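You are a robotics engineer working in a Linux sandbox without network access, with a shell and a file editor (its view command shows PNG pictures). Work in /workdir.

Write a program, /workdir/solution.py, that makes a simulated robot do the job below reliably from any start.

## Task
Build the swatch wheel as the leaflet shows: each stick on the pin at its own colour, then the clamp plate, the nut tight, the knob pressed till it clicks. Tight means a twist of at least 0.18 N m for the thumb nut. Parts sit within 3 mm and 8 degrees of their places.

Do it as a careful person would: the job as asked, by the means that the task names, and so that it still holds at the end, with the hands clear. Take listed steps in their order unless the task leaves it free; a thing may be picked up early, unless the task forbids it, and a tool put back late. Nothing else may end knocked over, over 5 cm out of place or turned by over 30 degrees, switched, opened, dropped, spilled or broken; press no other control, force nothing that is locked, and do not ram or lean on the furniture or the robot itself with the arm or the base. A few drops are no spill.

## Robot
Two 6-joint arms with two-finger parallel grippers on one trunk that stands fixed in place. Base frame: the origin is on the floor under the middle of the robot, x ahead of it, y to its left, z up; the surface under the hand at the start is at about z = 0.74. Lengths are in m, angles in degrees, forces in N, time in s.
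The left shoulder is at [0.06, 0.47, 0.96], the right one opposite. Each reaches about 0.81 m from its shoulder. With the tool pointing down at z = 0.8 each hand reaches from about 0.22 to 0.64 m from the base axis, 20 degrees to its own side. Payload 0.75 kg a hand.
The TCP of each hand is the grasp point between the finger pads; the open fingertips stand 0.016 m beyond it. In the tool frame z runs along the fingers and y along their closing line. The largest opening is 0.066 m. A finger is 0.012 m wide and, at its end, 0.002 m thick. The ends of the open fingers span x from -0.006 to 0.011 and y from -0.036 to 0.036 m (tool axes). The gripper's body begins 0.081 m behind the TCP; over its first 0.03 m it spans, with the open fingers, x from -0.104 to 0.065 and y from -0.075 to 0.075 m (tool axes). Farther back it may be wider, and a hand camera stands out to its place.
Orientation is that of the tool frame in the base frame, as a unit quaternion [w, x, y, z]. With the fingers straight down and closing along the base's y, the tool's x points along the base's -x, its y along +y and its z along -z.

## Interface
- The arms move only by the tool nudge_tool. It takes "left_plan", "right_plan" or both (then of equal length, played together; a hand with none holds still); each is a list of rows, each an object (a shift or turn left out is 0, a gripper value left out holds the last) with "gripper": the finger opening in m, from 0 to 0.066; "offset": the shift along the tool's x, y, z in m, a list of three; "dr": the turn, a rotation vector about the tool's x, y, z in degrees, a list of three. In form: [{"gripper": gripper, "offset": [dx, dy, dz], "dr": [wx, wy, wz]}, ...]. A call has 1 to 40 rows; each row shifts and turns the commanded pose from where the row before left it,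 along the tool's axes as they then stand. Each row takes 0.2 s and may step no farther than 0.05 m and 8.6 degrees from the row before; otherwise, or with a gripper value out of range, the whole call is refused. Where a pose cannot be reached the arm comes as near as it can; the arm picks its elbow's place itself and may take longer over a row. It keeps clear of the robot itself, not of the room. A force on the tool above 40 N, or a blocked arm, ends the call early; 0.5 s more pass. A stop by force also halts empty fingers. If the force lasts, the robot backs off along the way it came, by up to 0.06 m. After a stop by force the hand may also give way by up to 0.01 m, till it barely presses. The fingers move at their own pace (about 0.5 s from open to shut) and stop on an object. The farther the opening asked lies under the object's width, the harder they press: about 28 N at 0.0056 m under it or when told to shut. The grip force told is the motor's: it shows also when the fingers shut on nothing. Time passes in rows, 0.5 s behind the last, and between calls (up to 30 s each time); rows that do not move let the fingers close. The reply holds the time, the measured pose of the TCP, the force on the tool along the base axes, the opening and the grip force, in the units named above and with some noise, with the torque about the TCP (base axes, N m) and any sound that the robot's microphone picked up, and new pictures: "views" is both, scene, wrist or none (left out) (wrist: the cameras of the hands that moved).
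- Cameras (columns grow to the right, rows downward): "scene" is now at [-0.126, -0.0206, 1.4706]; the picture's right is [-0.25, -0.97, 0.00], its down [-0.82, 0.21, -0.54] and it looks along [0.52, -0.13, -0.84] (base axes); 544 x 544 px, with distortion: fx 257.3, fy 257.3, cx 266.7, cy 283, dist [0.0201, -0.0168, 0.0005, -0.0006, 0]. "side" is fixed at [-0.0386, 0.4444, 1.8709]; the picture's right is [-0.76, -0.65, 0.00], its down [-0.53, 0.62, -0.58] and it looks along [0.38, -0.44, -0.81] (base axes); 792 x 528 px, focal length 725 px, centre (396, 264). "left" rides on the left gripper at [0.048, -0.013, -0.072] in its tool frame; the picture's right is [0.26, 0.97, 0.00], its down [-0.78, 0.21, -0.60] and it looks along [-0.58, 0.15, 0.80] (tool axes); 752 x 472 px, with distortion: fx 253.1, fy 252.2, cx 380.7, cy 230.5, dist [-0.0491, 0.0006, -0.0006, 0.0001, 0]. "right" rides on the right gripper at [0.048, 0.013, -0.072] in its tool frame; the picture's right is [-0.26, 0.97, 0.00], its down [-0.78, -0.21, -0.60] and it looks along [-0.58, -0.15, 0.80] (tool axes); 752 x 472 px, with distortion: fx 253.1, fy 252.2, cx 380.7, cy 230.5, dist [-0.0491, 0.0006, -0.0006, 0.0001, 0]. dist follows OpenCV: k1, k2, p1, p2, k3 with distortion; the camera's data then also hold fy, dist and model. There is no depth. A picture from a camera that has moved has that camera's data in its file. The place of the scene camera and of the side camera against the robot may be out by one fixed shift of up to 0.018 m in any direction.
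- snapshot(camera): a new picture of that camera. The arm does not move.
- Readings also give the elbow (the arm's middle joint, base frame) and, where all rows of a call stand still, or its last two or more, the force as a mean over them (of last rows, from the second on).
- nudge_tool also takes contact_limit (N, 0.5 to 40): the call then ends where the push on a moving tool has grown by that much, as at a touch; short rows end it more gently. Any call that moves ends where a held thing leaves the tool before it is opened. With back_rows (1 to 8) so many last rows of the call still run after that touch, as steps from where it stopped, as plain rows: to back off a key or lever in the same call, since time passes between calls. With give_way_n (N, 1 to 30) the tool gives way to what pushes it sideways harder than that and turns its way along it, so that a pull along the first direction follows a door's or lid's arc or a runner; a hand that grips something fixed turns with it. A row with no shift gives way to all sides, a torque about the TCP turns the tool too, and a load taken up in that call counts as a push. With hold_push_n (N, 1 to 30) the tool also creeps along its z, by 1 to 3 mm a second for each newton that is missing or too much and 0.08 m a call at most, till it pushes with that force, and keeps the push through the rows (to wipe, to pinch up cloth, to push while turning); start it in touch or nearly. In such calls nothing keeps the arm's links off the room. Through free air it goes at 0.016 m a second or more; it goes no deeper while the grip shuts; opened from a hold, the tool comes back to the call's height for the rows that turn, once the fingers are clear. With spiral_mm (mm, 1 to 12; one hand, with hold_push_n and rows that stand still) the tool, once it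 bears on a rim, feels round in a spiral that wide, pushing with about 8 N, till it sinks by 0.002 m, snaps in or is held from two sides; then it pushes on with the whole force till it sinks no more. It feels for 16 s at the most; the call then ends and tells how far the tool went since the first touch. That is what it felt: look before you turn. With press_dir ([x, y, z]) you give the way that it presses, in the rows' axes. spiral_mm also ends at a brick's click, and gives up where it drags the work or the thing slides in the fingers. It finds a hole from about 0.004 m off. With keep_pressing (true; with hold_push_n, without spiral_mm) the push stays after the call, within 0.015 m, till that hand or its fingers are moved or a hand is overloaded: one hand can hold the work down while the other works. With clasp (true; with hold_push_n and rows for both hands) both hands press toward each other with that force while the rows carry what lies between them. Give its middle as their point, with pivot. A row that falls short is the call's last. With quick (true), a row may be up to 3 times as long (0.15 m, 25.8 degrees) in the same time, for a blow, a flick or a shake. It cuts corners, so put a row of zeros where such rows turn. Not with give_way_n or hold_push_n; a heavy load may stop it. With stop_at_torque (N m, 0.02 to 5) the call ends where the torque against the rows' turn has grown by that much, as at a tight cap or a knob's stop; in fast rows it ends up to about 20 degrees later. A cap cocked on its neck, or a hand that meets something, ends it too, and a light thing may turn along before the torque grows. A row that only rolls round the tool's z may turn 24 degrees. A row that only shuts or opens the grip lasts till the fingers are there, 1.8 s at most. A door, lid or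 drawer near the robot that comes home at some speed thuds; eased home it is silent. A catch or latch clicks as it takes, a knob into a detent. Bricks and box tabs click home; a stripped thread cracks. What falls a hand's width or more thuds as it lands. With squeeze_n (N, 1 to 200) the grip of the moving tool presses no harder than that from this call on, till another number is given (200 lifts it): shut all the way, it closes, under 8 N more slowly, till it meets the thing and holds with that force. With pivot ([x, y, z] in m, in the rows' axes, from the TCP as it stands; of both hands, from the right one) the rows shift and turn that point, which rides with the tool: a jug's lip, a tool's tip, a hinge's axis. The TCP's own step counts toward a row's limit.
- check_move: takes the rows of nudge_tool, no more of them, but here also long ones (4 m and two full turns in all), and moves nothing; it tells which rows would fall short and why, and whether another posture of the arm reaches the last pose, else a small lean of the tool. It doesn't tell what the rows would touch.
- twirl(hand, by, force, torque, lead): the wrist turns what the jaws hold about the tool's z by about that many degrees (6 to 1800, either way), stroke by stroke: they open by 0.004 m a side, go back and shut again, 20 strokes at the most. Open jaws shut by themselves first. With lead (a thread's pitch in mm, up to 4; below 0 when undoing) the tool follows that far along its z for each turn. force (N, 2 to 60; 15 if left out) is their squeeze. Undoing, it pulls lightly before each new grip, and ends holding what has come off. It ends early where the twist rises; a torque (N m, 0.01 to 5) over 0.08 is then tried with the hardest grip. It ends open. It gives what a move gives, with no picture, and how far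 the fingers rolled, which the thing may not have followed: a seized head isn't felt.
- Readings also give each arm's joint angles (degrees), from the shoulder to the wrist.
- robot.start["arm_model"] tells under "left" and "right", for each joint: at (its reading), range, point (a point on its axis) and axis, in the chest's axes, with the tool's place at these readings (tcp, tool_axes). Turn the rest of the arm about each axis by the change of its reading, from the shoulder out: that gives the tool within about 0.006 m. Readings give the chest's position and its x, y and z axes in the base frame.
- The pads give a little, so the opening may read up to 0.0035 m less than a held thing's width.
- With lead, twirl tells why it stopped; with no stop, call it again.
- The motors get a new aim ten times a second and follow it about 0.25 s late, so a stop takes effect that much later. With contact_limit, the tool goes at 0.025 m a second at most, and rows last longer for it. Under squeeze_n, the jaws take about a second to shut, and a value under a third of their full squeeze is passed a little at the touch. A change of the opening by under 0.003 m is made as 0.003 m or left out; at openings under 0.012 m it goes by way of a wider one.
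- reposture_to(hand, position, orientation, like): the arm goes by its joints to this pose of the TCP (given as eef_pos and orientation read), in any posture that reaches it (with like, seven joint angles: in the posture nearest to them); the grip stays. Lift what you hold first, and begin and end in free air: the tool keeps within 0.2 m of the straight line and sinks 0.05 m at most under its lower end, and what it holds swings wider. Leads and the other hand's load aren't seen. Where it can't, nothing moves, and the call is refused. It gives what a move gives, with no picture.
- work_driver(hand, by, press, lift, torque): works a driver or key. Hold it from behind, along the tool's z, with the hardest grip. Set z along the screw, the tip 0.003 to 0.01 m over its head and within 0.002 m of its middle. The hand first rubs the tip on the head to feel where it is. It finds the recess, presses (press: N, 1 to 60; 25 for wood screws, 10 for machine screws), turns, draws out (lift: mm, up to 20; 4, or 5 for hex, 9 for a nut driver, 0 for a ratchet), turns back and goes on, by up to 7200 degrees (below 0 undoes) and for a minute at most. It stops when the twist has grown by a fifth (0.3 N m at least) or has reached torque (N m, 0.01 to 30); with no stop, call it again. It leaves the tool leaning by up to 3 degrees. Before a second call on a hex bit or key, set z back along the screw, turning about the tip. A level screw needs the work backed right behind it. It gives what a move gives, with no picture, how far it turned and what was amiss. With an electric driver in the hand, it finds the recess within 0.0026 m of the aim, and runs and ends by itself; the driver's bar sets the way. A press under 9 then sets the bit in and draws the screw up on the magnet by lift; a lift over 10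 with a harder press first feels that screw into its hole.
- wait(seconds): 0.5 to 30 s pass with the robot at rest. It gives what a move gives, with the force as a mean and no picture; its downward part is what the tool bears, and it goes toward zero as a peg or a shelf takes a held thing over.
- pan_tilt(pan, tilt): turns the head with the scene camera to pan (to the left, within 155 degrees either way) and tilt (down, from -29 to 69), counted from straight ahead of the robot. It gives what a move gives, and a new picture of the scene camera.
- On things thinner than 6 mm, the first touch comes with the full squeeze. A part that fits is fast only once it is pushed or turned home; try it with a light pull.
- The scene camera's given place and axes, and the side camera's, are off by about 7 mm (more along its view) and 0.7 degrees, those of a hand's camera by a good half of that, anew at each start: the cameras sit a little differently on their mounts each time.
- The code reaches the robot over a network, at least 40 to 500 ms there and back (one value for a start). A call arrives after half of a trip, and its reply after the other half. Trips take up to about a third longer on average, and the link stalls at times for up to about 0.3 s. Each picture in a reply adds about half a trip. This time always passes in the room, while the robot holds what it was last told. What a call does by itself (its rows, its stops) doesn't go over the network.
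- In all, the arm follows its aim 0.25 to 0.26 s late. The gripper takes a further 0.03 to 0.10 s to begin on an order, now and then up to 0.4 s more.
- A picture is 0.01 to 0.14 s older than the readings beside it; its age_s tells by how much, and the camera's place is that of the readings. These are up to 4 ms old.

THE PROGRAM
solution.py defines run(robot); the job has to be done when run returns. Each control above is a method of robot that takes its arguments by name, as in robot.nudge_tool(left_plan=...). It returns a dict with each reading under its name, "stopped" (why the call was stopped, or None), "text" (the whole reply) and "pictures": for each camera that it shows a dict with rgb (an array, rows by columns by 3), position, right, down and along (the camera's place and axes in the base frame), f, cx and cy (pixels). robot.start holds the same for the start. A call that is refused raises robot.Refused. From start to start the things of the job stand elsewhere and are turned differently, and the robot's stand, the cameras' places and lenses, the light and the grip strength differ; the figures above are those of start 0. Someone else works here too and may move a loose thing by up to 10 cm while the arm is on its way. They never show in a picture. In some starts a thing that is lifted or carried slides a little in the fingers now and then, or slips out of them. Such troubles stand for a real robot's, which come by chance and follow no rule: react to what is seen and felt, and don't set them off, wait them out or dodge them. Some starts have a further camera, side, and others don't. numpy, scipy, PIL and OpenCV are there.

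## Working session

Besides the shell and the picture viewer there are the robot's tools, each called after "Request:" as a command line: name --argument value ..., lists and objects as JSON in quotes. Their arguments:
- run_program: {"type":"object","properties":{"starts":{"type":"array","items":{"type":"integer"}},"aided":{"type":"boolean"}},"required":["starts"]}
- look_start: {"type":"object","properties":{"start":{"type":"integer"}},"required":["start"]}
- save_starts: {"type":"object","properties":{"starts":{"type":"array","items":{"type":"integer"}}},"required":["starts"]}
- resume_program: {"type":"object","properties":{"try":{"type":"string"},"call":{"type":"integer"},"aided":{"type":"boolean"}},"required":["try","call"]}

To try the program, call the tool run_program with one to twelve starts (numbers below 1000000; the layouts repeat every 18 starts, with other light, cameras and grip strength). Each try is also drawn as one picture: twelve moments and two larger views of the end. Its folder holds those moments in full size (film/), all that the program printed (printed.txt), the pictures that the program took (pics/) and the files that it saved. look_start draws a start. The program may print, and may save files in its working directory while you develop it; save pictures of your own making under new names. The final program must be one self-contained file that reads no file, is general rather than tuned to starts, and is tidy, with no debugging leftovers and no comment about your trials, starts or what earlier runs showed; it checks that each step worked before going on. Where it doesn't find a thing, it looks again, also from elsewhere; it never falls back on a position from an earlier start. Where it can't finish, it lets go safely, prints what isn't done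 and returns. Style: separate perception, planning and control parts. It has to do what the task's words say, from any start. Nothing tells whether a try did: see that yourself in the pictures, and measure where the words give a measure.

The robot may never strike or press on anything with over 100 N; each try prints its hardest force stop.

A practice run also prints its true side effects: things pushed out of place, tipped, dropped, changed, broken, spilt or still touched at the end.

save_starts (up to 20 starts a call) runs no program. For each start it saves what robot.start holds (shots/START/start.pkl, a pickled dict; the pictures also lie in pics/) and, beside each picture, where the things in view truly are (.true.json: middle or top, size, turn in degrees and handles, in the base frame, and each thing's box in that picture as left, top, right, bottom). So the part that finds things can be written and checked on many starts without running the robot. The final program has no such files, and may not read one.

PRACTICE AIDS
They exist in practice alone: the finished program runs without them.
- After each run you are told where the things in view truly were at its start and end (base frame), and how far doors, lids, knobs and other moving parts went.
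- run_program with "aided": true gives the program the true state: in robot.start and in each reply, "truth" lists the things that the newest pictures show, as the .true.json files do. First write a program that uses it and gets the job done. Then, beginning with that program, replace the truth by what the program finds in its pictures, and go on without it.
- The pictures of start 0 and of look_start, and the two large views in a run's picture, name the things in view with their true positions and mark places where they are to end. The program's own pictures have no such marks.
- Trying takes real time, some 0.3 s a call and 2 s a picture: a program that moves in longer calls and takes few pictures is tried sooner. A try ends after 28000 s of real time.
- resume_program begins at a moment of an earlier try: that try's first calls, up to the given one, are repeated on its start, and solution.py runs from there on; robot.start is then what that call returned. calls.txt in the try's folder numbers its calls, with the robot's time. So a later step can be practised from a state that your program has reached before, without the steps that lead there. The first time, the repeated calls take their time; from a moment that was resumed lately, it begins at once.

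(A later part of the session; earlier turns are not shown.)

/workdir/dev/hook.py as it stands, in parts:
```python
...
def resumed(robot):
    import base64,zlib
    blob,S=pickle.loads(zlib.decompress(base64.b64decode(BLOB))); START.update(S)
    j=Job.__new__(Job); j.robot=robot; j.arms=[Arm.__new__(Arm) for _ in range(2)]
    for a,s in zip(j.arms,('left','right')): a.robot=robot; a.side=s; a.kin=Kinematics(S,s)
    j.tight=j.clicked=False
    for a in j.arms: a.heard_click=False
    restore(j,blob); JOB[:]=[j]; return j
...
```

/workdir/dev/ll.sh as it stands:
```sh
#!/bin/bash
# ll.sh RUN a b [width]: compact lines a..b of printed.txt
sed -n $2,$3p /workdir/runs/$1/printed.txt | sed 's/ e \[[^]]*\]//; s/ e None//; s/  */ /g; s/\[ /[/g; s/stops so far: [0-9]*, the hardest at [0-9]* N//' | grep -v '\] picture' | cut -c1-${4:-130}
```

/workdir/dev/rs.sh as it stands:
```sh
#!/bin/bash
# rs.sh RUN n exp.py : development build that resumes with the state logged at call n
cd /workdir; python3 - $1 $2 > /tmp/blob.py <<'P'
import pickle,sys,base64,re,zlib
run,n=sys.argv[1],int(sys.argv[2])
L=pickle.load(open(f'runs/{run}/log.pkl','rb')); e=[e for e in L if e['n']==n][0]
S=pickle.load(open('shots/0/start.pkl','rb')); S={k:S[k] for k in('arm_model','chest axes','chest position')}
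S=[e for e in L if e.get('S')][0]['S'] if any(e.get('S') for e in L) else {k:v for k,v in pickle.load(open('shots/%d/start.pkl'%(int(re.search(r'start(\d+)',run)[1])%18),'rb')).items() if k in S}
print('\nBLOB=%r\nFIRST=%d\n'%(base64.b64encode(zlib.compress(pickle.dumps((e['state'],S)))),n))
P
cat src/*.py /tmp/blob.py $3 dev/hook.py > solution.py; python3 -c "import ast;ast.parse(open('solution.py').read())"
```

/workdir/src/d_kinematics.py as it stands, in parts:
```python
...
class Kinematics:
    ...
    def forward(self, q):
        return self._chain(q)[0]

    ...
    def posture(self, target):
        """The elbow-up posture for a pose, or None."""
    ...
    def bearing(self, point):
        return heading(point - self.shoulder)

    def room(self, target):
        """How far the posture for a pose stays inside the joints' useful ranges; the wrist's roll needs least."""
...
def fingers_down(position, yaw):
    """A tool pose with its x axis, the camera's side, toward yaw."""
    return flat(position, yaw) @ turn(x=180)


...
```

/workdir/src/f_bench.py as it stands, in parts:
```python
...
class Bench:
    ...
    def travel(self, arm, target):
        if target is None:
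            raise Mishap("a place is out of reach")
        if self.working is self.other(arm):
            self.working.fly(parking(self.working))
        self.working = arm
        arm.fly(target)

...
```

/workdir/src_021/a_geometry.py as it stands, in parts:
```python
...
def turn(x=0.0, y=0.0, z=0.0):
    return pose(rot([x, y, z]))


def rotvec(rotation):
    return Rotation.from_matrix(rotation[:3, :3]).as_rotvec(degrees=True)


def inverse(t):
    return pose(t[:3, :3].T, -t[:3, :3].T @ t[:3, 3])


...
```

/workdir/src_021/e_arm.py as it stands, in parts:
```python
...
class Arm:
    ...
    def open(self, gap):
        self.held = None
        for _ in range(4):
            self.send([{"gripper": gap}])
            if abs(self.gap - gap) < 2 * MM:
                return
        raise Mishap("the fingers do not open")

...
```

```bash
cd /workdir; for s in 25 34 35 28 33 19 20 23 26 36 39 40; do echo "== $s: moves $(grep -c '# move_wheel' runs/023_start$s/printed.txt)"; grep -n "Trying again\|Stopping" runs/023_start$s/printed.txt | cut -c1-100 | head -8; done; cat src/c3_stick.py
```

```text
== 25: moves 2
== 34: moves 1
== 35: moves 4
917:Trying again: the knob is not on the post
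1076:Trying again: the gem knob is nowhere to be seen
1234:Trying again: the gem knob is nowhere to be seen
1392:Trying again: the gem knob is nowhere to be seen
1550:Trying again: the gem knob is nowhere to be seen
1708:Stopping: the gem knob is nowhere to be seen
== 28: moves 4
738:Trying again: the teal stick is nowhere to be seen
882:Trying again: the teal stick is nowhere to be seen
1026:Trying again: the teal stick is nowhere to be seen
1170:Trying again: the teal stick is nowhere to be seen
1314:Trying again: the teal stick is nowhere to be seen
1458:Stopping: the teal stick is nowhere to be seen
== 33: moves 2
== 19: moves 4
314:Trying again: the blue stick is not where it was
== 20: moves 3
621:Trying again: the black stick is not on its pin
== 23: moves 4
365:Trying again: the green stick does not go onto its pin
503:Trying again: the green stick does not go onto its pin
625:Trying again: the green stick does not go onto its pin
740:Trying again: the green stick does not go onto its pin
864:Trying again: the green stick does not go onto its pin
1006:Stopping: the green stick is not on its pin
== 26: moves 2
320:Trying again: the blue stick is not where it was
== 36: moves 3
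== 39: moves 4
859:Trying again: the fingers have lost the nut
868:Trying again: the wheel has moved
894:Trying again: the fingers do not open
== 40: moves 2


# ---- The sticks ----------------------------------------------------------------------

def shaft_outline(eye, count=24):
    """The white shaft's sides and end, the nail's root, and the hole's rim where its wall does not show."""
    top, half, across = STICK_THICKNESS, STICK_WIDTH / 2, np.linspace(-4, 4, 8)
    end = top / 2 if eye[0] < STICK_END else top
    root = np.stack(np.broadcast_arrays(NAIL_START + 0.05 * across ** 2 * MM, across * MM, top), 1)
    edges = [straight_edge((STICK_END, -4 * MM, end), (STICK_END, 4 * MM, end), (1, 0, 0), 8),
             level_edges(root, polar(-1, -6 * across)),
             round_edge(STICK_HOLE, top, 1, heading(eye) + np.linspace(-95, 95, 12))]
    for side in (-1, 1):
        z = top / 2 if side * eye[1] > half else top
        edges.append(straight_edge((STICK_END + MM, side * half, z), (NAIL_START - 2 * MM, side * half, z),
                                   (0, -side, 0), count))
    return joined(edges)


def stick_outline(eye):
    """The shaft and the almond of the nail."""
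    x, y = np.array([(58, 8.7), (66, 8.3), (72, 6.8), (76, 5.0), (79, 3.1), (81, 1.1)]).T * MM
    almond = np.stack(np.broadcast_arrays(np.r_[x, x[::-1]], np.r_[y, -y[::-1]], STICK_THICKNESS), 1)
    return joined([shaft_outline(eye, 10), level_edges(almond, unit(np.cross(np.gradient(almond, axis=0), UP)))])


def nail_colour(view, t):
    """The name of the nail's colour, judged against the white of the shaft; None if it is hidden."""
    def median(x0, x1):
        points = apply(t, [(x, y, 4 * MM) for x in np.linspace(x0, x1, 8) for y in (-2.5 * MM, 0, 2.5 * MM)])
        seen = view.sees(points)
        return np.median(view.colours(points)[seen], 0) if seen.sum() >= 6 else None

    nail, shaft = median(NAIL_START + 5 * MM, NAIL_TIP - 9 * MM), median(20 * MM, NAIL_START - 4 * MM)
    if nail is None or shaft is None:
        return None
    misses = norm(hue_and_light(np.array(list(COLOURS.values()))) - hue_and_light(nail / shaft * 215))
    return list(COLOURS)[misses.argmin()] if misses.min() < 0.3 else None


def stick_guesses(view, colour, near, span, count=6):
    """The likeliest poses about a place: a patch of the colour with a white strip leading away from it."""
    points, colours, seen = view.plan(near + UP * STICK_THICKNESS, span + 0.07, 1.5 * MM)
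    likeness = np.exp(-(norm(hue_and_light(colours) - hue_and_light(np.array(COLOURS[colour]))) / 0.3) ** 2) * seen
    nail_middle, yaws, guesses = 65 * MM, np.arange(0, 360, 3), []
    strip = polar(np.linspace(20, 66, 12) * MM, yaws[:, None] + 180)
    for row, column in peaks_of(cv2.GaussianBlur(likeness, (0, 0), 3.0), 30, 4):
        for slide in polar(np.array([0, 3, 3, 3, 3]) * MM, np.array([0, 0, 90, 180, 270])):
            middle = points[row, column] + slide
            lines = [middle + strip + polar(aside * MM, yaws[:, None] + 90) for aside in (-9, -3, 3, 9)]
            left, left_in, right_in, right = (view.sample(view.white, view.project(line)) for line in lines)
            ridge = np.minimum(left_in, right_in) / (np.maximum(left, right) + 20)
            score = (np.clip(ridge - 0.9, 0, 0.4) * view.sees(lines[1])).mean(1)
            yaw = yaws[score.argmax()]
            place = middle - polar(nail_middle, yaw) - UP * STICK_THICKNESS
            if norm(place - near) < span + 0.01:
                guesses.append((score.max() * likeness[row, column] ** 0.3, flat(place, yaw)))
    return [guess for score, guess in sorted(guesses, key=lambda pair: -pair[0])[:count] if score > 0.03]


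class Stick:
    width, opening = STICK_WIDTH, 0.026
    solids = staticmethod(stick_solid)

    def __init__(self, colour):
        self.name = colour

    def __str__(self):
        return f"{self.name} stick"

    def find(self, view, near, span):
        """The stick with its hole within span of a place, or None."""
        best = None
        for guess in stick_guesses(view, self.name, near, span):
            fit = fit_outline(view, view.white, 12, shaft_outline, guess, [0.008, 0.005, 0.008, 1.5, 1.5, 6],
                              (8, 6, 4, 3, 2))
            whole = view.sees(apply(fit.pose, [(0, 0, 0), (NAIL_START + 0.01, 0, 0)])).all()
            good = whole and fit.count >= 25 and fit.support > (best.support if best else 0.6)
            if good and nail_colour(view, fit.pose) == self.name:
                best = fit
                if best.support > 0.85:
                    break
        return best

    @staticmethod
    def refit(view, guess, doubt=(0.004, 0.001, 0.0012, 1, 1.5, 1.5)):
        """The stick near a pose that is fairly well known, against whatever background."""
        channel = view.hues * np.float32([1, 1, 1, 3])
        return fit_outline(view, channel, 0.02, stick_outline, guess, doubt, (6, 4, 3, 2, 2))


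def stick_is_seated(view, wheel, stick):
    place = wheel @ seat(stick.name)
    fits = [stick.refit(view, place @ turn(z=yaw), (MM, MM, MM, 1, 1, 3)) for yaw in (0, -3.5, 3.5)]
    fit = max(fits, key=lambda fit: fit.count)
    move, rotation = difference(fit.pose, place)
    near = norm(move[:2]) < 2 * MM and abs(move[2]) < 2.5 * MM and norm(rotation) < 6.5
    return near and fit.count >= 28 and fit.support > 0.58 and nail_colour(view, fit.pose) == stick.name
```

```bash
cd /workdir; dev/ll.sh 023_start23 262 372 120
```

```text
 [171 295] l 8 [270.9 46.4 809.6] q [67 26 109 -17 22 -151] F [1.8, -2.5, 4.0] g 9.8 33 tw 0.02
 held_pose green -> [27.5 1. 22.1] tilt(26.3 -0.0) yaw -177.9
 find_wheel True -> [307.8 -4.4 788.2] tilt(0.5 0.4) yaw -122.5 s0.88 n140
 offset left -> [4.3 -0.1 3. ]
 [173 299] l 12 [265.9 46.3 807.9] q [68 25 114 -39 14 -127] F [0.2, -1.7, 3.6] g 9.8 32 tw 0.04
 [174 301] l 7 [265.9 46. 808. ] q [68 25 114 -39 14 -127] F [-0.1, -0.3, 1.9] g 9.8 33 tw -0.02
 [175 304] l 7 [267.6 46.3 808.6] q [68 25 114 -39 14 -127] F [-0.2, -2.2, 3.0] g 9.8 33 tw -0.03
 [176 306] l 7 [266.1 46. 808.3] q [68 25 114 -40 14 -126] F [0.7, -2.1, 3.9] g 9.8 33 tw 0.02
 [177 308] l 7 [265.5 46.7 808.3] q [68 25 114 -39 13 -127] F [-0.7, 0.2, 1.5] g 9.8 33 tw -0.03
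 [178 309] l 4 [265.5 46.7 808.3] q [68 25 114 -39 13 -127] F [-0.7, 0.3, 2.1] g 9.8 33 tw -0.02 left hand out of reach,
 [179 310] l 3 [265.5 46.7 808.3] q [68 25 114 -39 13 -127] F [-0.4, 0.3, 2.2] g 9.8 33 tw -0.02 left hand out of reach,
 held_pose green -> [27.5 0.9 22.1] tilt(25.6 -0.1) yaw -177.7
 find_wheel True -> [301.1 -5.9 787.5] tilt(1.0 0.1) yaw -123.2 s0.85 n132
 offset left -> [6.4 1.1 6.2]
 [181 312] l 3 [264.8 46.1 816.2] q [68 24 114 -35 14 -130] F [0.9, 1.7, -5.8] g 9.8 33 tw -0.02
 [182 314] l 8 [258.7 46.3 805.7] q [68 25 114 -30 14 -136] F [-0.5, -1.9, 2.0] g 9.8 33 tw -0.04
 [183 316] l 7 [258.4 45.5 805.8] q [69 25 114 -31 14 -134] F [0.4, -1.0, 3.5] g 9.8 33 tw -0.03
 [184 319] l 7 [258.5 45.9 805.6] q [69 25 114 -33 14 -132] F [1.7, -1.8, 2.8] g 9.8 33 tw 0.03
 [185 321] l 7 [259. 46.3 806.2] q [69 25 114 -31 14 -134] F [0.6, -2.3, 3.4] g 9.8 33 tw 0.02
 [186 323] l 7 [257.9 46.5 805.4] q [69 25 114 -31 14 -134] F [-0.6, 2.1, 2.7] g 9.8 33 tw -0.02
 [187 325] l 7 [260.1 46.1 806.7] q [68 25 114 -31 14 -135] F [1.3, -1.6, 3.8] g 9.8 33 tw -0.01
 [188 326] l 3 [259.2 45.9 804.4] q [69 25 114 -32 14 -134] F [1.8, -2.4, 3.9] g 9.8 33 tw 0.03 left hand out of reach, 
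 [189 327] l 3 [259.2 45.9 804.4] q [69 25 114 -32 14 -134] F [1.8, -2.7, 3.9] g 9.8 33 tw 0.01 left hand out of reach, 
 held_pose green -> [27.6 1. 22.1] tilt(26.2 0.0) yaw -177.6
 find_wheel True -> [302.9 -5.6 788.3] tilt(-0.0 -0.0) yaw -123.2 s0.85 n133
 offset left -> [-1.9 -0.3 1.2]
 [191 329] l 3 [259.1 45.5 812.8] q [68 24 114 -29 14 -137] F [0.0, 0.5, -6.9] g 9.8 33 tw -0.03
 [192 331] l 8 [260. 45.6 806.6] q [69 25 114 -34 13 -130] F [-0.8, 0.1, 2.7] g 9.8 34 tw -0.05
 [193 333] l 7 [261.5 46. 806.7] q [68 25 114 -33 13 -132] F [-0.5, -0.3, 2.4] g 9.8 33 tw -0.03
 [194 334] l 3 [261.5 46. 806.7] q [68 25 114 -33 13 -132] F [0.1, -0.3, 2.0] g 9.8 33 tw -0.02 left hand out of reach, 
 [195 335] l 3 [261.5 46. 806.7] q [68 25 114 -33 13 -132] F [-0.4, -0.1, 1.9] g 9.8 33 tw -0.05 left hand out of reach,
 held_pose green -> [27.5 1.1 22.4] tilt(26.6 -0.1) yaw -177.3
 find_wheel True -> [302.8 -5.5 788.4] tilt(0.1 -0.0) yaw -123.1 s0.86 n139
 offset left -> [0.8 -0.2 3.3]
 [197 337] l 3 [262. 44.4 815.9] q [68 24 114 -32 14 -133] F [1.7, -2.0, -7.1] g 9.8 33 tw -0.04
 [198 339] l 8 [262.1 44.4 809.1] q [69 25 114 -38 14 -127] F [0.7, -2.6, 3.0] g 9.8 33 tw 0.00 left hand out of reach, 
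 [199 342] l 7 [261.3 47. 807.9] q [69 25 115 -37 13 -128] F [0.8, -2.8, 4.1] g 9.8 33 tw 0.05
 [200 342] l 3 [261.3 47. 807.9] q [69 25 115 -37 13 -128] F [0.6, -2.3, 3.1] g 9.8 33 tw 0.02 left hand out of reach, a
 [201 343] l 3 [261.3 47. 807.9] q [69 25 115 -37 13 -128] F [0.9, -1.9, 3.1] g 9.8 33 tw 0.04 left hand out of reach, a
 held_pose green -> [27.5 1.1 22.4] tilt(26.6 -0.2) yaw -177.3
 find_wheel True -> [301.6 -5.7 788.1] tilt(0.0 0.0) yaw -123.3 s0.88 n140
 offset left -> [1.8 0.8 5.3]
 [203 345] l 3 [259.6 45.4 816.1] q [69 23 115 -33 14 -132] F [0.5, 0.6, -6.0] g 9.8 33 tw -0.00
 [204 347] l 7 [260.8 44.8 807.4] q [69 25 114 -37 13 -128] F [1.1, -2.8, 4.1] g 9.8 33 tw 0.02 left hand out of reach, 
 [205 349] l 7 [258.7 46.3 807.2] q [69 25 115 -35 13 -130] F [0.7, -2.4, 3.2] g 9.8 33 tw 0.00
 [206 350] l 3 [258.7 46.3 807.2] q [69 25 115 -35 13 -130] F [0.4, -1.9, 3.6] g 9.8 34 tw 0.05 left hand out of reach, 
 [207 351] l 3 [258.7 46.3 807.2] q [69 25 115 -35 13 -130] F [0.2, -2.1, 3.8] g 9.8 34 tw 0.01 left hand out of reach, 
 held_pose green -> [27.4 1.1 22.5] tilt(27.0 -0.2) yaw -177.3
 find_wheel True -> [301.8 -5.6 788.3] tilt(0.0 0.0) yaw -123.3 s0.86 n136
 offset left -> [-1.2 -0. 4. ]
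 [209 353] l 3 [259.4 43. 818.7] q [69 23 115 -34 13 -131] F [2.9, -7.6, -5.6] g 9.8 33 tw 0.06
 [210 355] l 8 [262.6 45.9 809.7] q [69 25 115 -40 13 -125] F [-0.2, -1.8, 2.2] g 9.8 34 tw -0.02 left hand out of reach
 [211 357] l 7 [261.6 43.4 808.2] q [69 25 114 -39 13 -127] F [0.1, -0.9, 2.6] g 9.8 33 tw -0.04 left hand out of reach,
 [212 359] l 7 [262.7 46.3 808.2] q [68 25 115 -39 13 -127] F [-0.4, -1.9, 2.7] g 9.8 33 tw 0.00 left hand out of reach,
 [213 361] l 7 [260.8 45.2 807.7] q [69 25 114 -37 13 -128] F [0.5, -2.5, 3.4] g 9.8 33 tw -0.01 left hand out of reach,
 [214 362] l 3 [260.7 45.3 807.7] q [69 25 114 -37 13 -128] F [0.1, -1.2, 2.2] g 9.8 33 tw -0.02 left hand out of reach,
 [215 362] l 3 [260.7 45.3 807.7] q [69 25 114 -37 13 -128] F [0.3, -2.9, 2.7] g 9.8 33 tw -0.02 left hand out of reach,
 held_pose green -> [27.4 1.1 22.3] tilt(26.3 -0.3) yaw -177.5
 find_wheel True -> [301.6 -5.8 788.2] tilt(0.1 -0.0) yaw -123.3 s0.86 n139
 offset left -> [1.1 -0.7 5. ]
 [217 364] l 3 [259.7 44.4 816.1] q [69 24 115 -34 14 -131] F [0.4, 1.7, -6.7] g 9.8 33 tw -0.04
 [218 366] l 7 [259.5 46.5 806.5] q [69 25 115 -35 13 -130] F [0.3, -2.7, 3.8] g 9.8 33 tw 0.01 left hand out of reach, 
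 [219 367] l 3 [259.5 46.6 806.5] q [69 25 115 -35 13 -130] F [1.2, -2.1, 2.5] g 9.8 32 tw 0.02 left hand out of reach, 
 [220 368] l 3 [259.5 46.6 806.5] q [69 25 115 -35 13 -130] F [1.2, -2.4, 3.4] g 9.8 33 tw 0.03 left hand out of reach, 
 held_pose green -> [27.5 1.1 22.4] tilt(27.1 -0.3) yaw -177.3
 find_wheel True -> [302.3 -5.7 788.5] tilt(0.0 0.0) yaw -123.2 s0.86 n138
 offset left -> [-0.7 0.4 3.3]
 [222 370] l 3 [258.2 45.1 814.5] q [69 24 114 -33 14 -132] F [0.6, 2.3, -6.1] g 9.8 33 tw -0.04
 [223 372] l 7 [261. 44.3 808.9] q [69 25 114 -41 14 -124] F [1.2, -3.2, 3.3] g 9.8 33 tw 0.05 left hand out of reach, a
 [224 373] l 7 [262. 44.9 809. ] q [69 25 115 -38 13 -128] F [0.1, -2.5, 3.5] g 9.8 33 tw -0.03 left hand out of reach, 
 [225 375] l 7 [262.4 44.5 808.5] q [69 25 114 -40 14 -126] F [-0.1, -2.5, 2.5] g 9.8 34 tw -0.03 left hand out of reach
 [226 377] l 7 [263.3 44.3 809.9] q [69 25 114 -41 13 -124] F [0.6, -2.7, 3.3] g 9.8 33 tw 0.05 left hand out of reach, 
 [227 379] l 7 [263. 43.3 809.9] q [69 25 114 -40 13 -126] F [0.7, -0.1, 1.4] g 9.8 33 tw -0.04 left hand out of reach, 
 [228 380] l 7 [263.2 44.4 808.3] q [69 25 114 -38 13 -127] F [0.1, -1.9, 3.0] g 9.8 32 tw -0.07 left hand out of reach,
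 [229 382] l 4 [263.1 44.5 808.2] q [69 25 114 -38 13 -127] F [-0.3, -2.0, 2.1] g 9.8 32 tw -0.05
 [230 383] l 3 [263.1 44.5 808.2] q [69 25 114 -38 13 -127] F [-0.5, -3.0, 3.4] g 9.8 33 tw -0.06 left hand out of reach
 held_pose green -> [27.4 1. 22.2] tilt(26.9 -0.4) yaw -177.2
 find_wheel True -> [301.2 -5.9 788. ] tilt(0.0 -0.0) yaw -123.4 s0.86 n136
 offset left -> [3.9 -1.4 6.1]
 [232 385] l 3 [263.8 44.2 816.8] q [69 24 114 -37 14 -129] F [0.9, 0.3, -5.8] g 9.8 33 tw -0.01
 [233 386] l 7 [262.3 45.1 808.6] q [69 25 115 -41 13 -125] F [1.0, -2.3, 3.5] g 9.8 32 tw 0.02 left hand out of reach, 
 [234 388] l 7 [262.5 46. 808.3] q [69 25 115 -39 13 -126] F [-0.6, -2.5, 2.3] g 9.8 32 tw -0.00 left hand out of reach,
 [235 390] l 7 [264.1 44.9 808.6] q [68 25 114 -39 13 -127] F [1.7, -2.1, 3.1] g 9.8 33 tw 0.07 left hand out of reach, 
 [236 392] l 7 [262.7 45.1 808.3] q [69 25 114 -38 13 -127] F [0.5, -2.8, 3.6] g 9.8 33 tw 0.01 left hand out of reach, 
 [237 393] l 7 [262.4 44.6 809.1] q [69 25 114 -40 13 -126] F [0.3, -0.9, 2.6] g 9.8 34 tw -0.05 left hand out of reach,
 [238 395] l 7 [263.5 45.6 808.2] q [68 25 115 -39 13 -127] F [1.0, -2.0, 2.9] g 9.8 33 tw 0.03 left hand out of reach, 
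 [239 396] l 4 [263.5 45.6 808.2] q [68 25 115 -39 13 -127] F [1.0, -2.7, 3.3] g 9.8 32 tw 0.03 left hand out of reach, 
 [240 397] l 3 [263.5 45.6 808.2] q [68 25 115 -39 13 -127] F [1.2, -1.9, 3.5] g 9.8 33 tw 0.05 left hand out of reach, 
 held_pose green -> [27.4 1. 22.2] tilt(26.0 -0.5) yaw -177.7
 find_wheel True -> [301.4 -5.7 788. ] tilt(0.0 -0.0) yaw -123.2 s0.86 n136
 offset left -> [4.1 -0.6 6. ]
 [242 399] l 3 [262.6 44.7 816.7] q [68 24 114 -35 14 -131] F [0.5, -0.5, -6.4] g 9.8 33 tw -0.00
 [243 401] l 7 [258.1 46.4 804.6] q [69 25 114 -32 15 -132] F [1.7, -1.1, 3.8] g 9.8 33 tw -0.04 left hand out of reach,
Trying again: the green stick does not go onto its pin
# recover
 [244 403] l 5 [255.9 46.3 837.9] q [69 20 114 -24 18 -141] F [0.1, 1.0, -6.5] g 9.8 32 tw -0.04
# fit_stick green
# move_wheel
 [245 404] l 5 [254. 48.1 878.5] q [69 15 113 -18 23 -147] F [-0.2, 0.1, -6.8] g 9.8 33 tw -0.03
 [246 407] l repost [347.9 459.2 898.7] q [3 -7 130 1 53 0] F [9.8, -0.7, -0.9] g 9.8 33 tw -0.05
 [247 409] r repost [285.7 -80.1 875.9] q [62 28 88 -4 66 76] F [-4.9, -9.1, -0.4] g 65.5 0 tw 0.05
```

```bash
cd /workdir; grep -m3 "out of reach" runs/023_start23/printed.txt | sed 's/.*tw/tw/' | cut -c1-400; dev/ll.sh 023_start23 228 262 120; grep -n "^#\|aligned" runs/023_start23/printed.txt | head -40 | tr '\n' ' ' | sed 's/  */ /g'
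```

```text
tw -0.02 left hand out of reach, approached as far as the arm can: row 2 (row 2: the arm would meet the robot's body; short by 0.003 m and 0.0 degrees)
tw -0.02 left hand out of reach, approached as far as the arm can: row 1 (row 1: the arm would meet the robot's body; short by 0.004 m and 0.0 degrees)
tw 0.03 left hand out of reach, approached as far as the arm can: row 2 (row 2: the arm would meet the robot's body; short by 0.004 m and 0.0 degrees)
 [146 256] l 5 [507.8 217.3 773.8] q [35 38 94 -24 33 -125] F [0.1, 0.4, 3.2] g 26.9 0 tw 0.03
 [147 258] l 3 [507.9 217.3 768.1] q [35 39 94 -25 33 -124] F [-1.0, 0.2, 3.4] g 26.9 0 tw 0.07
 [148 259] l 1 [508.3 217.8 768. ] q [35 39 94 -25 32 -124] F [-2.7, 1.8, 3.2] g 9.8 34 tw 0.03
 [149 260] l 4 [507.8 216.9 797.5] q [35 35 94 -23 36 -127] F [-2.1, 1.3, -7.4] g 9.8 33 tw -0.06
 held_pose green -> [28.7 0.5 18.2] tilt(19.0 0.0) yaw -179.1
 [151 262] l 5 [508.2 216.8 875.4] q [35 27 90 -18 46 -133] F [-0.7, 0.0, -6.5] g 9.8 33 tw -0.02
 [152 264] l repost [268.8 87.8 879.1] q [64 12 114 -8 31 -171] F [4.4, -9.8, -1.8] g 9.8 33 tw -0.04
 held_pose green -> [28.4 0.2 18.7] tilt(19.7 0.0) yaw -179.6
 find_wheel True -> [311.4 3.8 788.4] tilt(0.9 1.0) yaw -132.0 s0.95 n168
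# move_wheel
 [154 268] l repost [350.1 459. 900.4] q [4 -7 130 -1 53 3] F [10.3, -0.9, -0.8] g 9.8 33 tw 0.01
 [155 270] r repost [285. -65.8 875.5] q [63 30 84 -5 67 86] F [-4.4, -9.7, -0.6] g 66.1 0 tw 0.01
 [156 271] r 3 [285.1 -66.5 842.9] q [63 33 86 -5 63 87] F [-0.5, -1.8, 2.0] g 51.1 0 tw -0.03
 find_wheel True -> [307.9 8.4 785.4] tilt(0.9 -0.3) yaw -129.1 s0.95 n165
 [158 273] r 3 [284.6 -63.1 835.8] q [63 34 86 -4 62 83] F [-4.9, -9.1, 1.6] g 35.3 0 tw -0.01
 [159 275] r 5 [285.5 -63.4 797.1] q [63 38 87 -4 57 84] F [0.8, 1.4, 4.1] g 35.0 0 tw 0.03
 [160 276] r 1 [285.8 -63.3 796.3] q [63 38 87 -4 56 84] F [0.6, 2.1, 8.4] g 11.2 34 tw 0.09
 [161 279] r 12 [302.2 -72.2 795.3] q [60 38 87 -4 57 65] F [-7.8, -7.1, 0.5] g 10.5 33 tw -0.14
 [162 280] r 2 [303.4 -72.9 795.4] q [60 38 87 -4 57 64] F [-8.4, -4.8, 3.6] g 10.5 33 tw -0.04
 [163 282] r 1 [311.4 -76.4 796.4] q [59 38 87 -5 57 64] F [-5.1, -9.1, 2.2] g 35.3 0 tw -0.06
 [164 284] r 6 [311.7 -76.8 842.3] q [59 33 85 -5 63 64] F [-0.5, -0.2, -5.8] g 35.3 0 tw 0.01
 [165 285] r 1 [312.1 -76.5 842.7] q [59 33 85 -4 63 64] F [0.8, 2.0, -4.3] g 65.5 0 tw 0.02
 find_wheel False -> [310.5 -0.3 784.8] tilt(-0.1 0.2) yaw -118.8 s0.96 n184
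 [167 287] r 3 [312.2 -76.1 876.1] q [59 30 83 -4 67 63] F [-1.1, -1.3, -5.6] g 65.5 0 tw 0.00
 [168 289] r repost [351.9 -459.7 900.8] q [6 -2 126 -5 57 6] F [8.4, 1.1, 0.7] g 65.5 0 tw -0.03
 [169 292] l repost [268.8 43.9 881.4] q [68 18 105 -14 34 -151] F [0.5, -0.8, 3.4] g 9.8 33 tw -0.02
 held_pose green -> [28.3 0.1 19. ] tilt(20.1 0.1) yaw -179.6
 find_wheel True -> [310.8 -2.8 788.6] tilt(0.1 0.2) yaw -122.0 s1.00 n252
# thread_pin left
 [171 295] l 8 [270.9 46.4 809.6] q [67 26 109 -17 22 -151] F [1.8, -2.5, 4.0] g 9.8 33 tw 0.02
9:# locate_wheel 34:# move_wheel 49:# move_wheel 65:# align_arms 66:# locate_wheel left 71:# locate_wheel right 76:# locate_wheel left 81: aligned right [-3.7 -6.9 5.7] [ 5.3 -1.5 -2.3] 82: aligned left [ 2.9 7.3 -0.4] [-2.5 2.9 2.3] 83:# fit_stick red 84:# take right red 102:# thread_pin right 124:# inspect_sticks 128:# fit_stick orange 129:# take left orange 149:# thread_pin left 166:# inspect_sticks 170:# fit_stick yellow 171:# take right yellow 191:# thread_pin right 211:# inspect_sticks 220:# fit_stick green 221:# take left green 239:# move_wheel 261:# thread_pin left 366:# recover 368:# fit_stick green 369:# move_wheel 392:# thread_pin left 504:# recover 506:# fit_stick green 510:# thread_pin left 626:# recover 628:# fit_stick green 632:# thread_pin left 741:# recover 743:# fit_stick green 747:# thread_pin left 865:# recover 867:# fit_stick green 
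```

```bash
cd /workdir; grep -c "out of reach" runs/02[13]*/printed.txt | grep -v ":0"; grep -h "out of reach" runs/02[013]*/printed.txt | grep -v Trying | sed 's/.* q \[/[/; s/F \[.*tw [-0-9.]*//' | sed 's/  */ /g' | awk '{k=$4 $5; if(!(k in s)){s[k]=1; print}}' | cut -c1-200 | head -30
```

```text
runs/021_start15/printed.txt:8
runs/023_start23/printed.txt:280
[72 36 83 -6 62 3] left hand out of reach, approached as far as the arm can: row 3 (row 3: the arm would meet the robot's body; short by 0.012 m and 0.0 degrees)
[72 35 83 -6 63 3] left hand out of reach, approached as far as the arm can: row 3 (row 3: the arm would meet the robot's body; short by 0.013 m and 0.0 degrees)
[ 80 42 81 -42 62 -75] right hand out of reach, approached as far as the arm can: row 11 (row 11: the arm would meet the robot's body; short by 0.01 m and 1.0 degrees)
[ 80 42 81 -41 61 -73] right hand out of reach, approached as far as the arm can: row 4 (row 4: the arm would meet the robot's body; short by 0.006 m and 0.0 degrees)
[ 68 25 114 -39 13 -127] left hand out of reach, approached as far as the arm can: row 2 (row 2: the arm would meet the robot's body; short by 0.003 m and 0.0 degrees)
[ 69 25 114 -32 14 -134] left hand out of reach, approached as far as the arm can: row 2 (row 2: the arm would meet the robot's body; short by 0.004 m and 0.0 degrees)
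[ 68 25 114 -33 13 -132] left hand out of reach, approached as far as the arm can: row 2 (row 2: the arm would meet the robot's body; short by 0.003 m and 0.0 degrees)
[ 69 25 114 -38 14 -127] left hand out of reach, approached as far as the arm can: row 7 (row 7: the arm would meet the robot's body; short by 0.003 m and 0.0 degrees)
[ 69 25 115 -37 13 -128] left hand out of reach, approached as far as the arm can: row 1 (row 1: the arm would meet the robot's body; short by 0.004 m and 0.0 degrees)
[ 69 25 114 -37 13 -128] left hand out of reach, approached as far as the arm can: row 6 (row 6: the arm would meet the robot's body; short by 0.004 m and 0.0 degrees)
[ 69 25 115 -35 13 -130] left hand out of reach, approached as far as the arm can: row 1 (row 1: the arm would meet the robot's body; short by 0.004 m and 0.0 degrees)
[ 69 25 115 -40 13 -125] left hand out of reach, approached as far as the arm can: row 7 (row 7: the arm would meet the robot's body; short by 0.004 m and 1.0 degrees)
[ 68 25 115 -39 13 -127] left hand out of reach, approached as far as the arm can: row 6 (row 6: the arm would meet the robot's body; short by 0.004 m and 1.0 degrees)
[ 69 25 114 -41 14 -124] left hand out of reach, approached as far as the arm can: row 5 (row 5: the arm would meet the robot's body; short by 0.004 m and 0.0 degrees)
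[ 69 25 115 -38 13 -128] left hand out of reach, approached as far as the arm can: row 5 (row 5: the arm would meet the robot's body; short by 0.005 m and 1.0 degrees)
[ 69 25 114 -40 14 -126] left hand out of reach, approached as far as the arm can: row 5 (row 5: the arm would meet the robot's body; short by 0.006 m and 1.0 degrees)
[ 69 25 115 -41 13 -125] left hand out of reach, approached as far as the arm can: row 5 (row 5: the arm would meet the robot's body; short by 0.006 m and 1.0 degrees)
[ 70 26 112 -46 19 -112] left hand out of reach, approached as far as the arm can: row 9 (row 9: the arm would meet the robot's body; short by 0.005 m and 1.0 degrees)
[ 71 27 111 -37 19 -120] left hand out of reach, approached as far as the arm can: row 1 (row 1: the arm would meet the robot's body; short by 0.003 m and 0.0 degrees)
[ 71 27 111 -38 18 -119] left hand out of reach, approached as far as the arm can: row 1 (row 1: the arm would meet the robot's body; short by 0.004 m and 0.0 degrees)
[ 70 27 111 -36 18 -121] left hand out of reach, approached as far as the arm can: row 4 (row 4: the arm would meet the robot's body; short by 0.003 m and 0.0 degrees)
[ 70 26 112 -39 18 -118] left hand out of reach, approached as far as the arm can: row 6 (row 6: the arm would meet the robot's body; short by 0.004 m and 1.0 degrees)
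[ 71 27 112 -38 18 -120] left hand out of reach, approached as far as the arm can: row 6 (row 6: the arm would meet the robot's body; short by 0.003 m and 0.0 degrees)
[ 70 27 112 -40 18 -118] left hand out of reach, approached as far as the arm can: row 6 (row 6: the arm would meet the robot's body; short by 0.004 m and 0.0 degrees)
[ 71 27 111 -39 18 -119] left hand out of reach, approached as far as the arm can: row 1 (row 1: the arm would meet the robot's body; short by 0.003 m and 0.0 degrees)
[ 71 26 112 -43 17 -114] left hand out of reach, approached as far as the arm can: row 7 (row 7: the arm would meet the robot's body; short by 0.005 m and 1.0 degrees)
[ 71 26 112 -45 17 -114] left hand out of reach, approached as far as the arm can: row 5 (row 5: the arm would meet the robot's body; short by 0.006 m and 1.0 degrees)
[ 71 26 112 -44 17 -114] left hand out of reach, approached as far as the arm can: row 5 (row 5: the arm would meet the robot's body; short by 0.007 m and 1.0 degrees)
[ 71 27 112 -41 18 -117] left hand out of reach, approached as far as the arm can: row 6 (row 6: the arm would meet the robot's body; short by 0.004 m and 0.0 degrees)
[ 71 26 112 -42 18 -116] left hand out of reach, approached as far as the arm can: row 5 (row 5: the arm would meet the robot's body; short by 0.006 m and 1.0 degrees)
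```

```bash
cd /workdir; cat > /tmp/exp.py <<'E'

def run(robot):
    j=resumed(robot); rng=np.random.default_rng(0); out=[]
    for arm in j.arms:
        j.travel(arm,fingers_down([0.36,0.1*arm.sign,0.88],arm.kin.bearing(np.array([0.36,0.1*arm.sign,0.88]))+180))
        n=0
        while n<260:
            p=np.array([rng.uniform(0.2,0.34),rng.uniform(-0.12,0.12),rng.uniform(0.77,0.9)])
            yaw=rng.uniform(-180,180); t=fingers_down(p,yaw)@turn(y=rng.uniform(-15,40))
            q=arm.kin.posture(t)
            if q is None or arm.kin.room(t)<-6: continue
            n+=1
            rows=[]; a=arm.aim
            for b in [arm.kin.forward(arm.q+s*(q-arm.q)) for s in np.linspace(0,1,7)[1:]]:
                st=inverse(a)@b; rows.append({'offset':st[:3,3].tolist(),'dr':rotvec(st).tolist()}); a=b
            r=robot.check_move(**{arm.side+'_plan':rows})
            if n<4: print(r['text'], [k for k in r])
            out.append((arm.side,t,q,r['text']))
    pickle.dump(out,open('probe.pkl','wb'))
E
dev/rs.sh 021_start10 46 /tmp/exp.py
```

```text
(no output)
```

Request:
resume_program --try "021_start10" --call 46

```text
start 10: the program ran to its end; ended at 190 s after 524 calls; force stops 0; side effects: none; picture: runs/024_start10/film.png
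truly, at the start (base frame, m): swatch wheel base middle [0.573, 0.079, 0.784], turned -142.0 degrees; swatch stick middle [0.495, -0.21, 0.759], turned 180.0 degrees; swatch stick middle [0.516, 0.36, 0.759], turned 175.0 degrees; swatch stick middle [0.495, -0.14, 0.759], turned 180.0 degrees; swatch stick middle [0.509, 0.291, 0.759], turned 175.0 degrees; swatch stick middle [0.495, -0.28, 0.759], turned 180.0 degrees; swatch stick middle [0.519, 0.395, 0.759], turned 175.0 degrees; swatch stick middle [0.495, -0.175, 0.759], turned 180.0 degrees; swatch stick middle [0.506, 0.256, 0.759], turned 175.0 degrees; swatch stick middle [0.495, -0.245, 0.759], turned 180.0 degrees; swatch stick middle [0.513, 0.325, 0.759], turned 175.0 degrees; clamp plate middle [0.617, 0.316, 0.756], turned -95.0 degrees; thumb nut middle [0.576, -0.181, 0.752], turned 100.0 degrees; gem knob middle [0.567, -0.355, 0.752], turned 96.0 degrees; right swatch board middle [0.545, -0.21, 0.748], turned -90.0 degrees
truly, at the end (base frame, m): swatch wheel base middle [0.313, 0.019, 0.784], turned -129.0 degrees; swatch stick middle [0.495, -0.21, 0.759], turned 180.0 degrees; swatch stick middle [0.516, 0.36, 0.759], turned 175.0 degrees; swatch stick middle [0.495, -0.14, 0.759], turned 180.0 degrees; swatch stick middle [0.509, 0.291, 0.759], turned 175.0 degrees; swatch stick middle [0.495, -0.28, 0.759], turned 180.0 degrees; swatch stick middle [0.519, 0.395, 0.759], turned 175.0 degrees; swatch stick middle [0.495, -0.175, 0.759], turned 180.0 degrees; swatch stick middle [0.506, 0.256, 0.759], turned 175.0 degrees; swatch stick middle [0.495, -0.245, 0.759], turned 180.0 degrees; swatch stick middle [0.513, 0.325, 0.759], turned 175.0 degrees; clamp plate middle [0.617,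 0.316, 0.756], turned -95.0 degrees; thumb nut middle [0.576, -0.181, 0.752], turned 100.0 degrees; gem knob middle [0.567, -0.355, 0.752], turned 96.0 degrees; right swatch board middle [0.545, -0.21, 0.748], turned -90.0 degrees; left swatch board middle [0.562, 0.321, 0.748], turned -95.0 degrees
  [47 95] l 3 [306.4  11.9 875.6] e [-0.  -2.6 -0.6  0.1  0.1 -0.1] q [ 60  25  94   6  39 -16] F [-1.2, 1.6, -6.3] g 65.9 0 tw 0.00
  [48 96] l repost [360.  100.1 880.5] e None q [52 29 82 -2 69  1] F [-7.1, 9.1, -0.7] g 65.9 0 tw -0.01
every row is in reach ['stopped', 'text', 'every row is in reach', 'pictures']
every row is in reach ['stopped', 'text', 'every row is in reach', 'pictures']
every row is in reach ['stopped', 'text', 'every row is in reach', 'pictures']
  [49 143] l repost [352.3 460.3 901.2] e None q [  3  -4 127  -2  56   4] F [8.7, -1.8, -0.5] g 65.9 0 tw -0.02
  [50 145] r repost [359.3 -99.4 881.5] e None q [52 30 82 -3 69  2] F [-6.5, -9.1, -0.2] g 65.9 0 tw 0.01
every row is in reach ['stopped', 'text', 'every row is in reach', 'pictures']
every row is in reach ['stopped', 'text', 'every row is in reach', 'pictures']
every row is in reach ['stopped', 'text', 'every row is in reach', 'pictures']
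cpu 7
```

```bash
cd /workdir; dev/ll.sh 023_start35 868 920 130
```

```text
 [574 861] r 7 [308.5 -0.4 862.9] q [62 45 58 2 80 0] F [2.5, 1.9, 3.8] g 22.5 33 tw 0.02
 [575 863] r 7 [308.6 -0.1 863.2] q [62 45 58 2 81 0] F [1.3, 2.2, 2.8] g 22.5 33 tw 0.01
 [576 865] r 7 [308.2 0.6 861.6] q [62 45 58 2 81 0] F [-2.1, -4.1, 1.5] g 22.5 32 tw -0.03
 [577 867] r 7 [308.1 0.1 862. ] q [62 46 58 2 81 0] F [-1.0, -2.1, 3.3] g 22.5 33 tw 0.02
 [578 868] r 2 [308. -0.1 860.7] q [62 45 58 2 81 0] F [2.3, 1.7, 3.7] g 22.5 33 tw -0.00
 [579 869] r 2 [308. 0.2 858.8] q [62 46 58 2 81 0] F [1.6, 0.9, 5.1] g 22.5 33 tw 0.02
 [580 870] r 2 [308.2 0.5 856.9] q [62 46 58 2 80 0] F [2.6, 2.2, 3.4] g 22.5 33 tw 0.03
 [581 871] r 2 [308.4 0.4 856.1] q [62 46 58 2 80 0] F [1.5, 3.9, 2.8] g 22.5 34 tw 0.03
 [582 872] r 2 [308.3 0.2 854.7] q [62 46 58 2 80 0] F [1.9, 1.3, 9.4] g 22.5 33 tw 0.04
 [583 873] r 2 [308.3 0.2 854.7] q [62 46 58 2 80 0] F [2.5, 3.0, 8.5] g 22.5 33 tw 0.00
 held_pose gem knob -> [-12. -0.5 32.4] tilt(12.0 -0.5) yaw -176.9
 find_wheel True -> [309.6 1.5 783.6] tilt(-0.0 -0.1) yaw 51.1 s0.94 n138
 offset right -> [3.2 6.7 -8.2]
 [585 879] r 3 [306.8 -0.6 866.1] q [62 45 58 2 82 0] F [1.4, 0.6, -6.0] g 22.5 33 tw 0.01
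 [586 881] r 7 [307.3 -4.2 865.5] q [62 51 47 1 93 0] F [-1.7, -2.9, 1.9] g 22.5 33 tw 0.01
 [587 883] r 7 [306.7 -4.1 866.7] q [62 51 47 1 93 0] F [0.2, -0.1, 3.0] g 22.5 33 tw 0.05
 [588 885] r 7 [306.7 -2.6 866.4] q [62 51 46 1 93 1] F [-2.3, -2.9, 2.9] g 22.5 34 tw -0.02
 [589 886] r 2 [306.6 -2.4 865.5] q [62 51 46 1 93 1] F [2.2, 2.3, 3.9] g 22.5 33 tw -0.03
 [590 887] r 2 [306.7 -2.5 863.2] q [62 51 47 1 93 1] F [0.7, 0.5, 3.3] g 22.5 33 tw -0.02
 [591 888] r 2 [306.8 -2.3 861.5] q [62 52 47 1 93 1] F [2.1, 2.5, 3.5] g 22.5 33 tw 0.01
 [592 889] r 2 [306.9 -2. 860.6] q [62 52 47 1 92 1] F [1.4, 2.2, 3.3] g 22.5 33 tw -0.00
 [593 890] r 2 [306.9 -1.9 859. ] q [62 52 47 1 92 1] F [1.9, 3.2, 4.5] g 22.5 33 tw -0.01
 [594 891] r 2 [306. -1.9 857.2] q [62 52 47 1 92 1] F [1.2, 3.4, 2.9] g 22.5 33 tw 0.02
 held_pose gem knob -> None
 find_wheel True -> [309.7 1.1 783.1] tilt(-0.2 0.1) yaw 51.4 s0.93 n153
 offset right -> [-0.4 1. -6.1]
 [596 896] r 2 [305.8 -1.7 854.9] q [62 52 47 1 92 1] F [-0.3, -4.1, 6.1] g 22.5 33 tw 0.00
 [597 897] r 2 [305.9 -1.6 854.8] q [62 52 47 1 91 1] F [4.8, 9.3, 16.8] g 22.5 33 tw 0.02
 [598 898] r 2 [305.7 -1.7 855. ] q [62 52 48 1 91 1] F [-1.1, -2.8, 1.8] g 22.5 33 tw -0.01
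 [599 899] r 1 [305.7 -1.7 855. ] q [62 52 48 1 91 1] F [2.9, 4.6, -0.5] g 32.5 0 tw -0.07
 [600 901] r 5 [305.3 -2.8 887.2] q [62 50 44 1 96 1] F [0.7, -0.8, -5.2] g 32.5 0 tw 0.00
 [601 902] r 1 [305.3 -2.8 887.5] q [62 50 44 1 96 1] F [1.9, 2.7, -5.1] g 65.5 0 tw -0.02
 find_wheel True -> [309.4 1.1 783. ] tilt(-0.0 0.0) yaw 51.6 s0.96 n191
 height_on_post gem knob -> None
 [603 903] r repost [313.4 8.2 903.4] q [62 41 57 1 81 0] F [8.6, 16.9, 0.0] g 65.5 0 tw -0.05
 find_wheel True -> [308. 1.8 783.7] tilt(0.2 0.0) yaw 51.3 s0.96 n199
 height_on_post gem knob -> None
 [605 906] r repost [301.2 7.7 903.8] q [63 40 59 1 80 -89] F [6.7, 10.3, -2.7] g 65.5 0 tw -0.03
 find_wheel True -> [309.9 2.7 783.8] tilt(-0.1 -0.1) yaw 51.3 s0.97 n198
 height_on_post gem knob -> None
 [607 909] r repost [315.6 -0.8 904.4] q [61 40 60 2 79 89] F [9.2, 15.5, 0.2] g 65.5 0 tw -0.00
 find_wheel True -> [308.1 3. 783.7] tilt(0.1 -0.1) yaw 51.3 s0.96 n198
 height_on_post gem knob -> None
Trying again: the knob is not on the post
# recover
 [609 910] r 1 [315.6 -0.9 904.7] q [61 40 60 2 79 89] F [9.2, 15.5, -0.3] g 65.5 0 tw -0.00
# fit_knob
```

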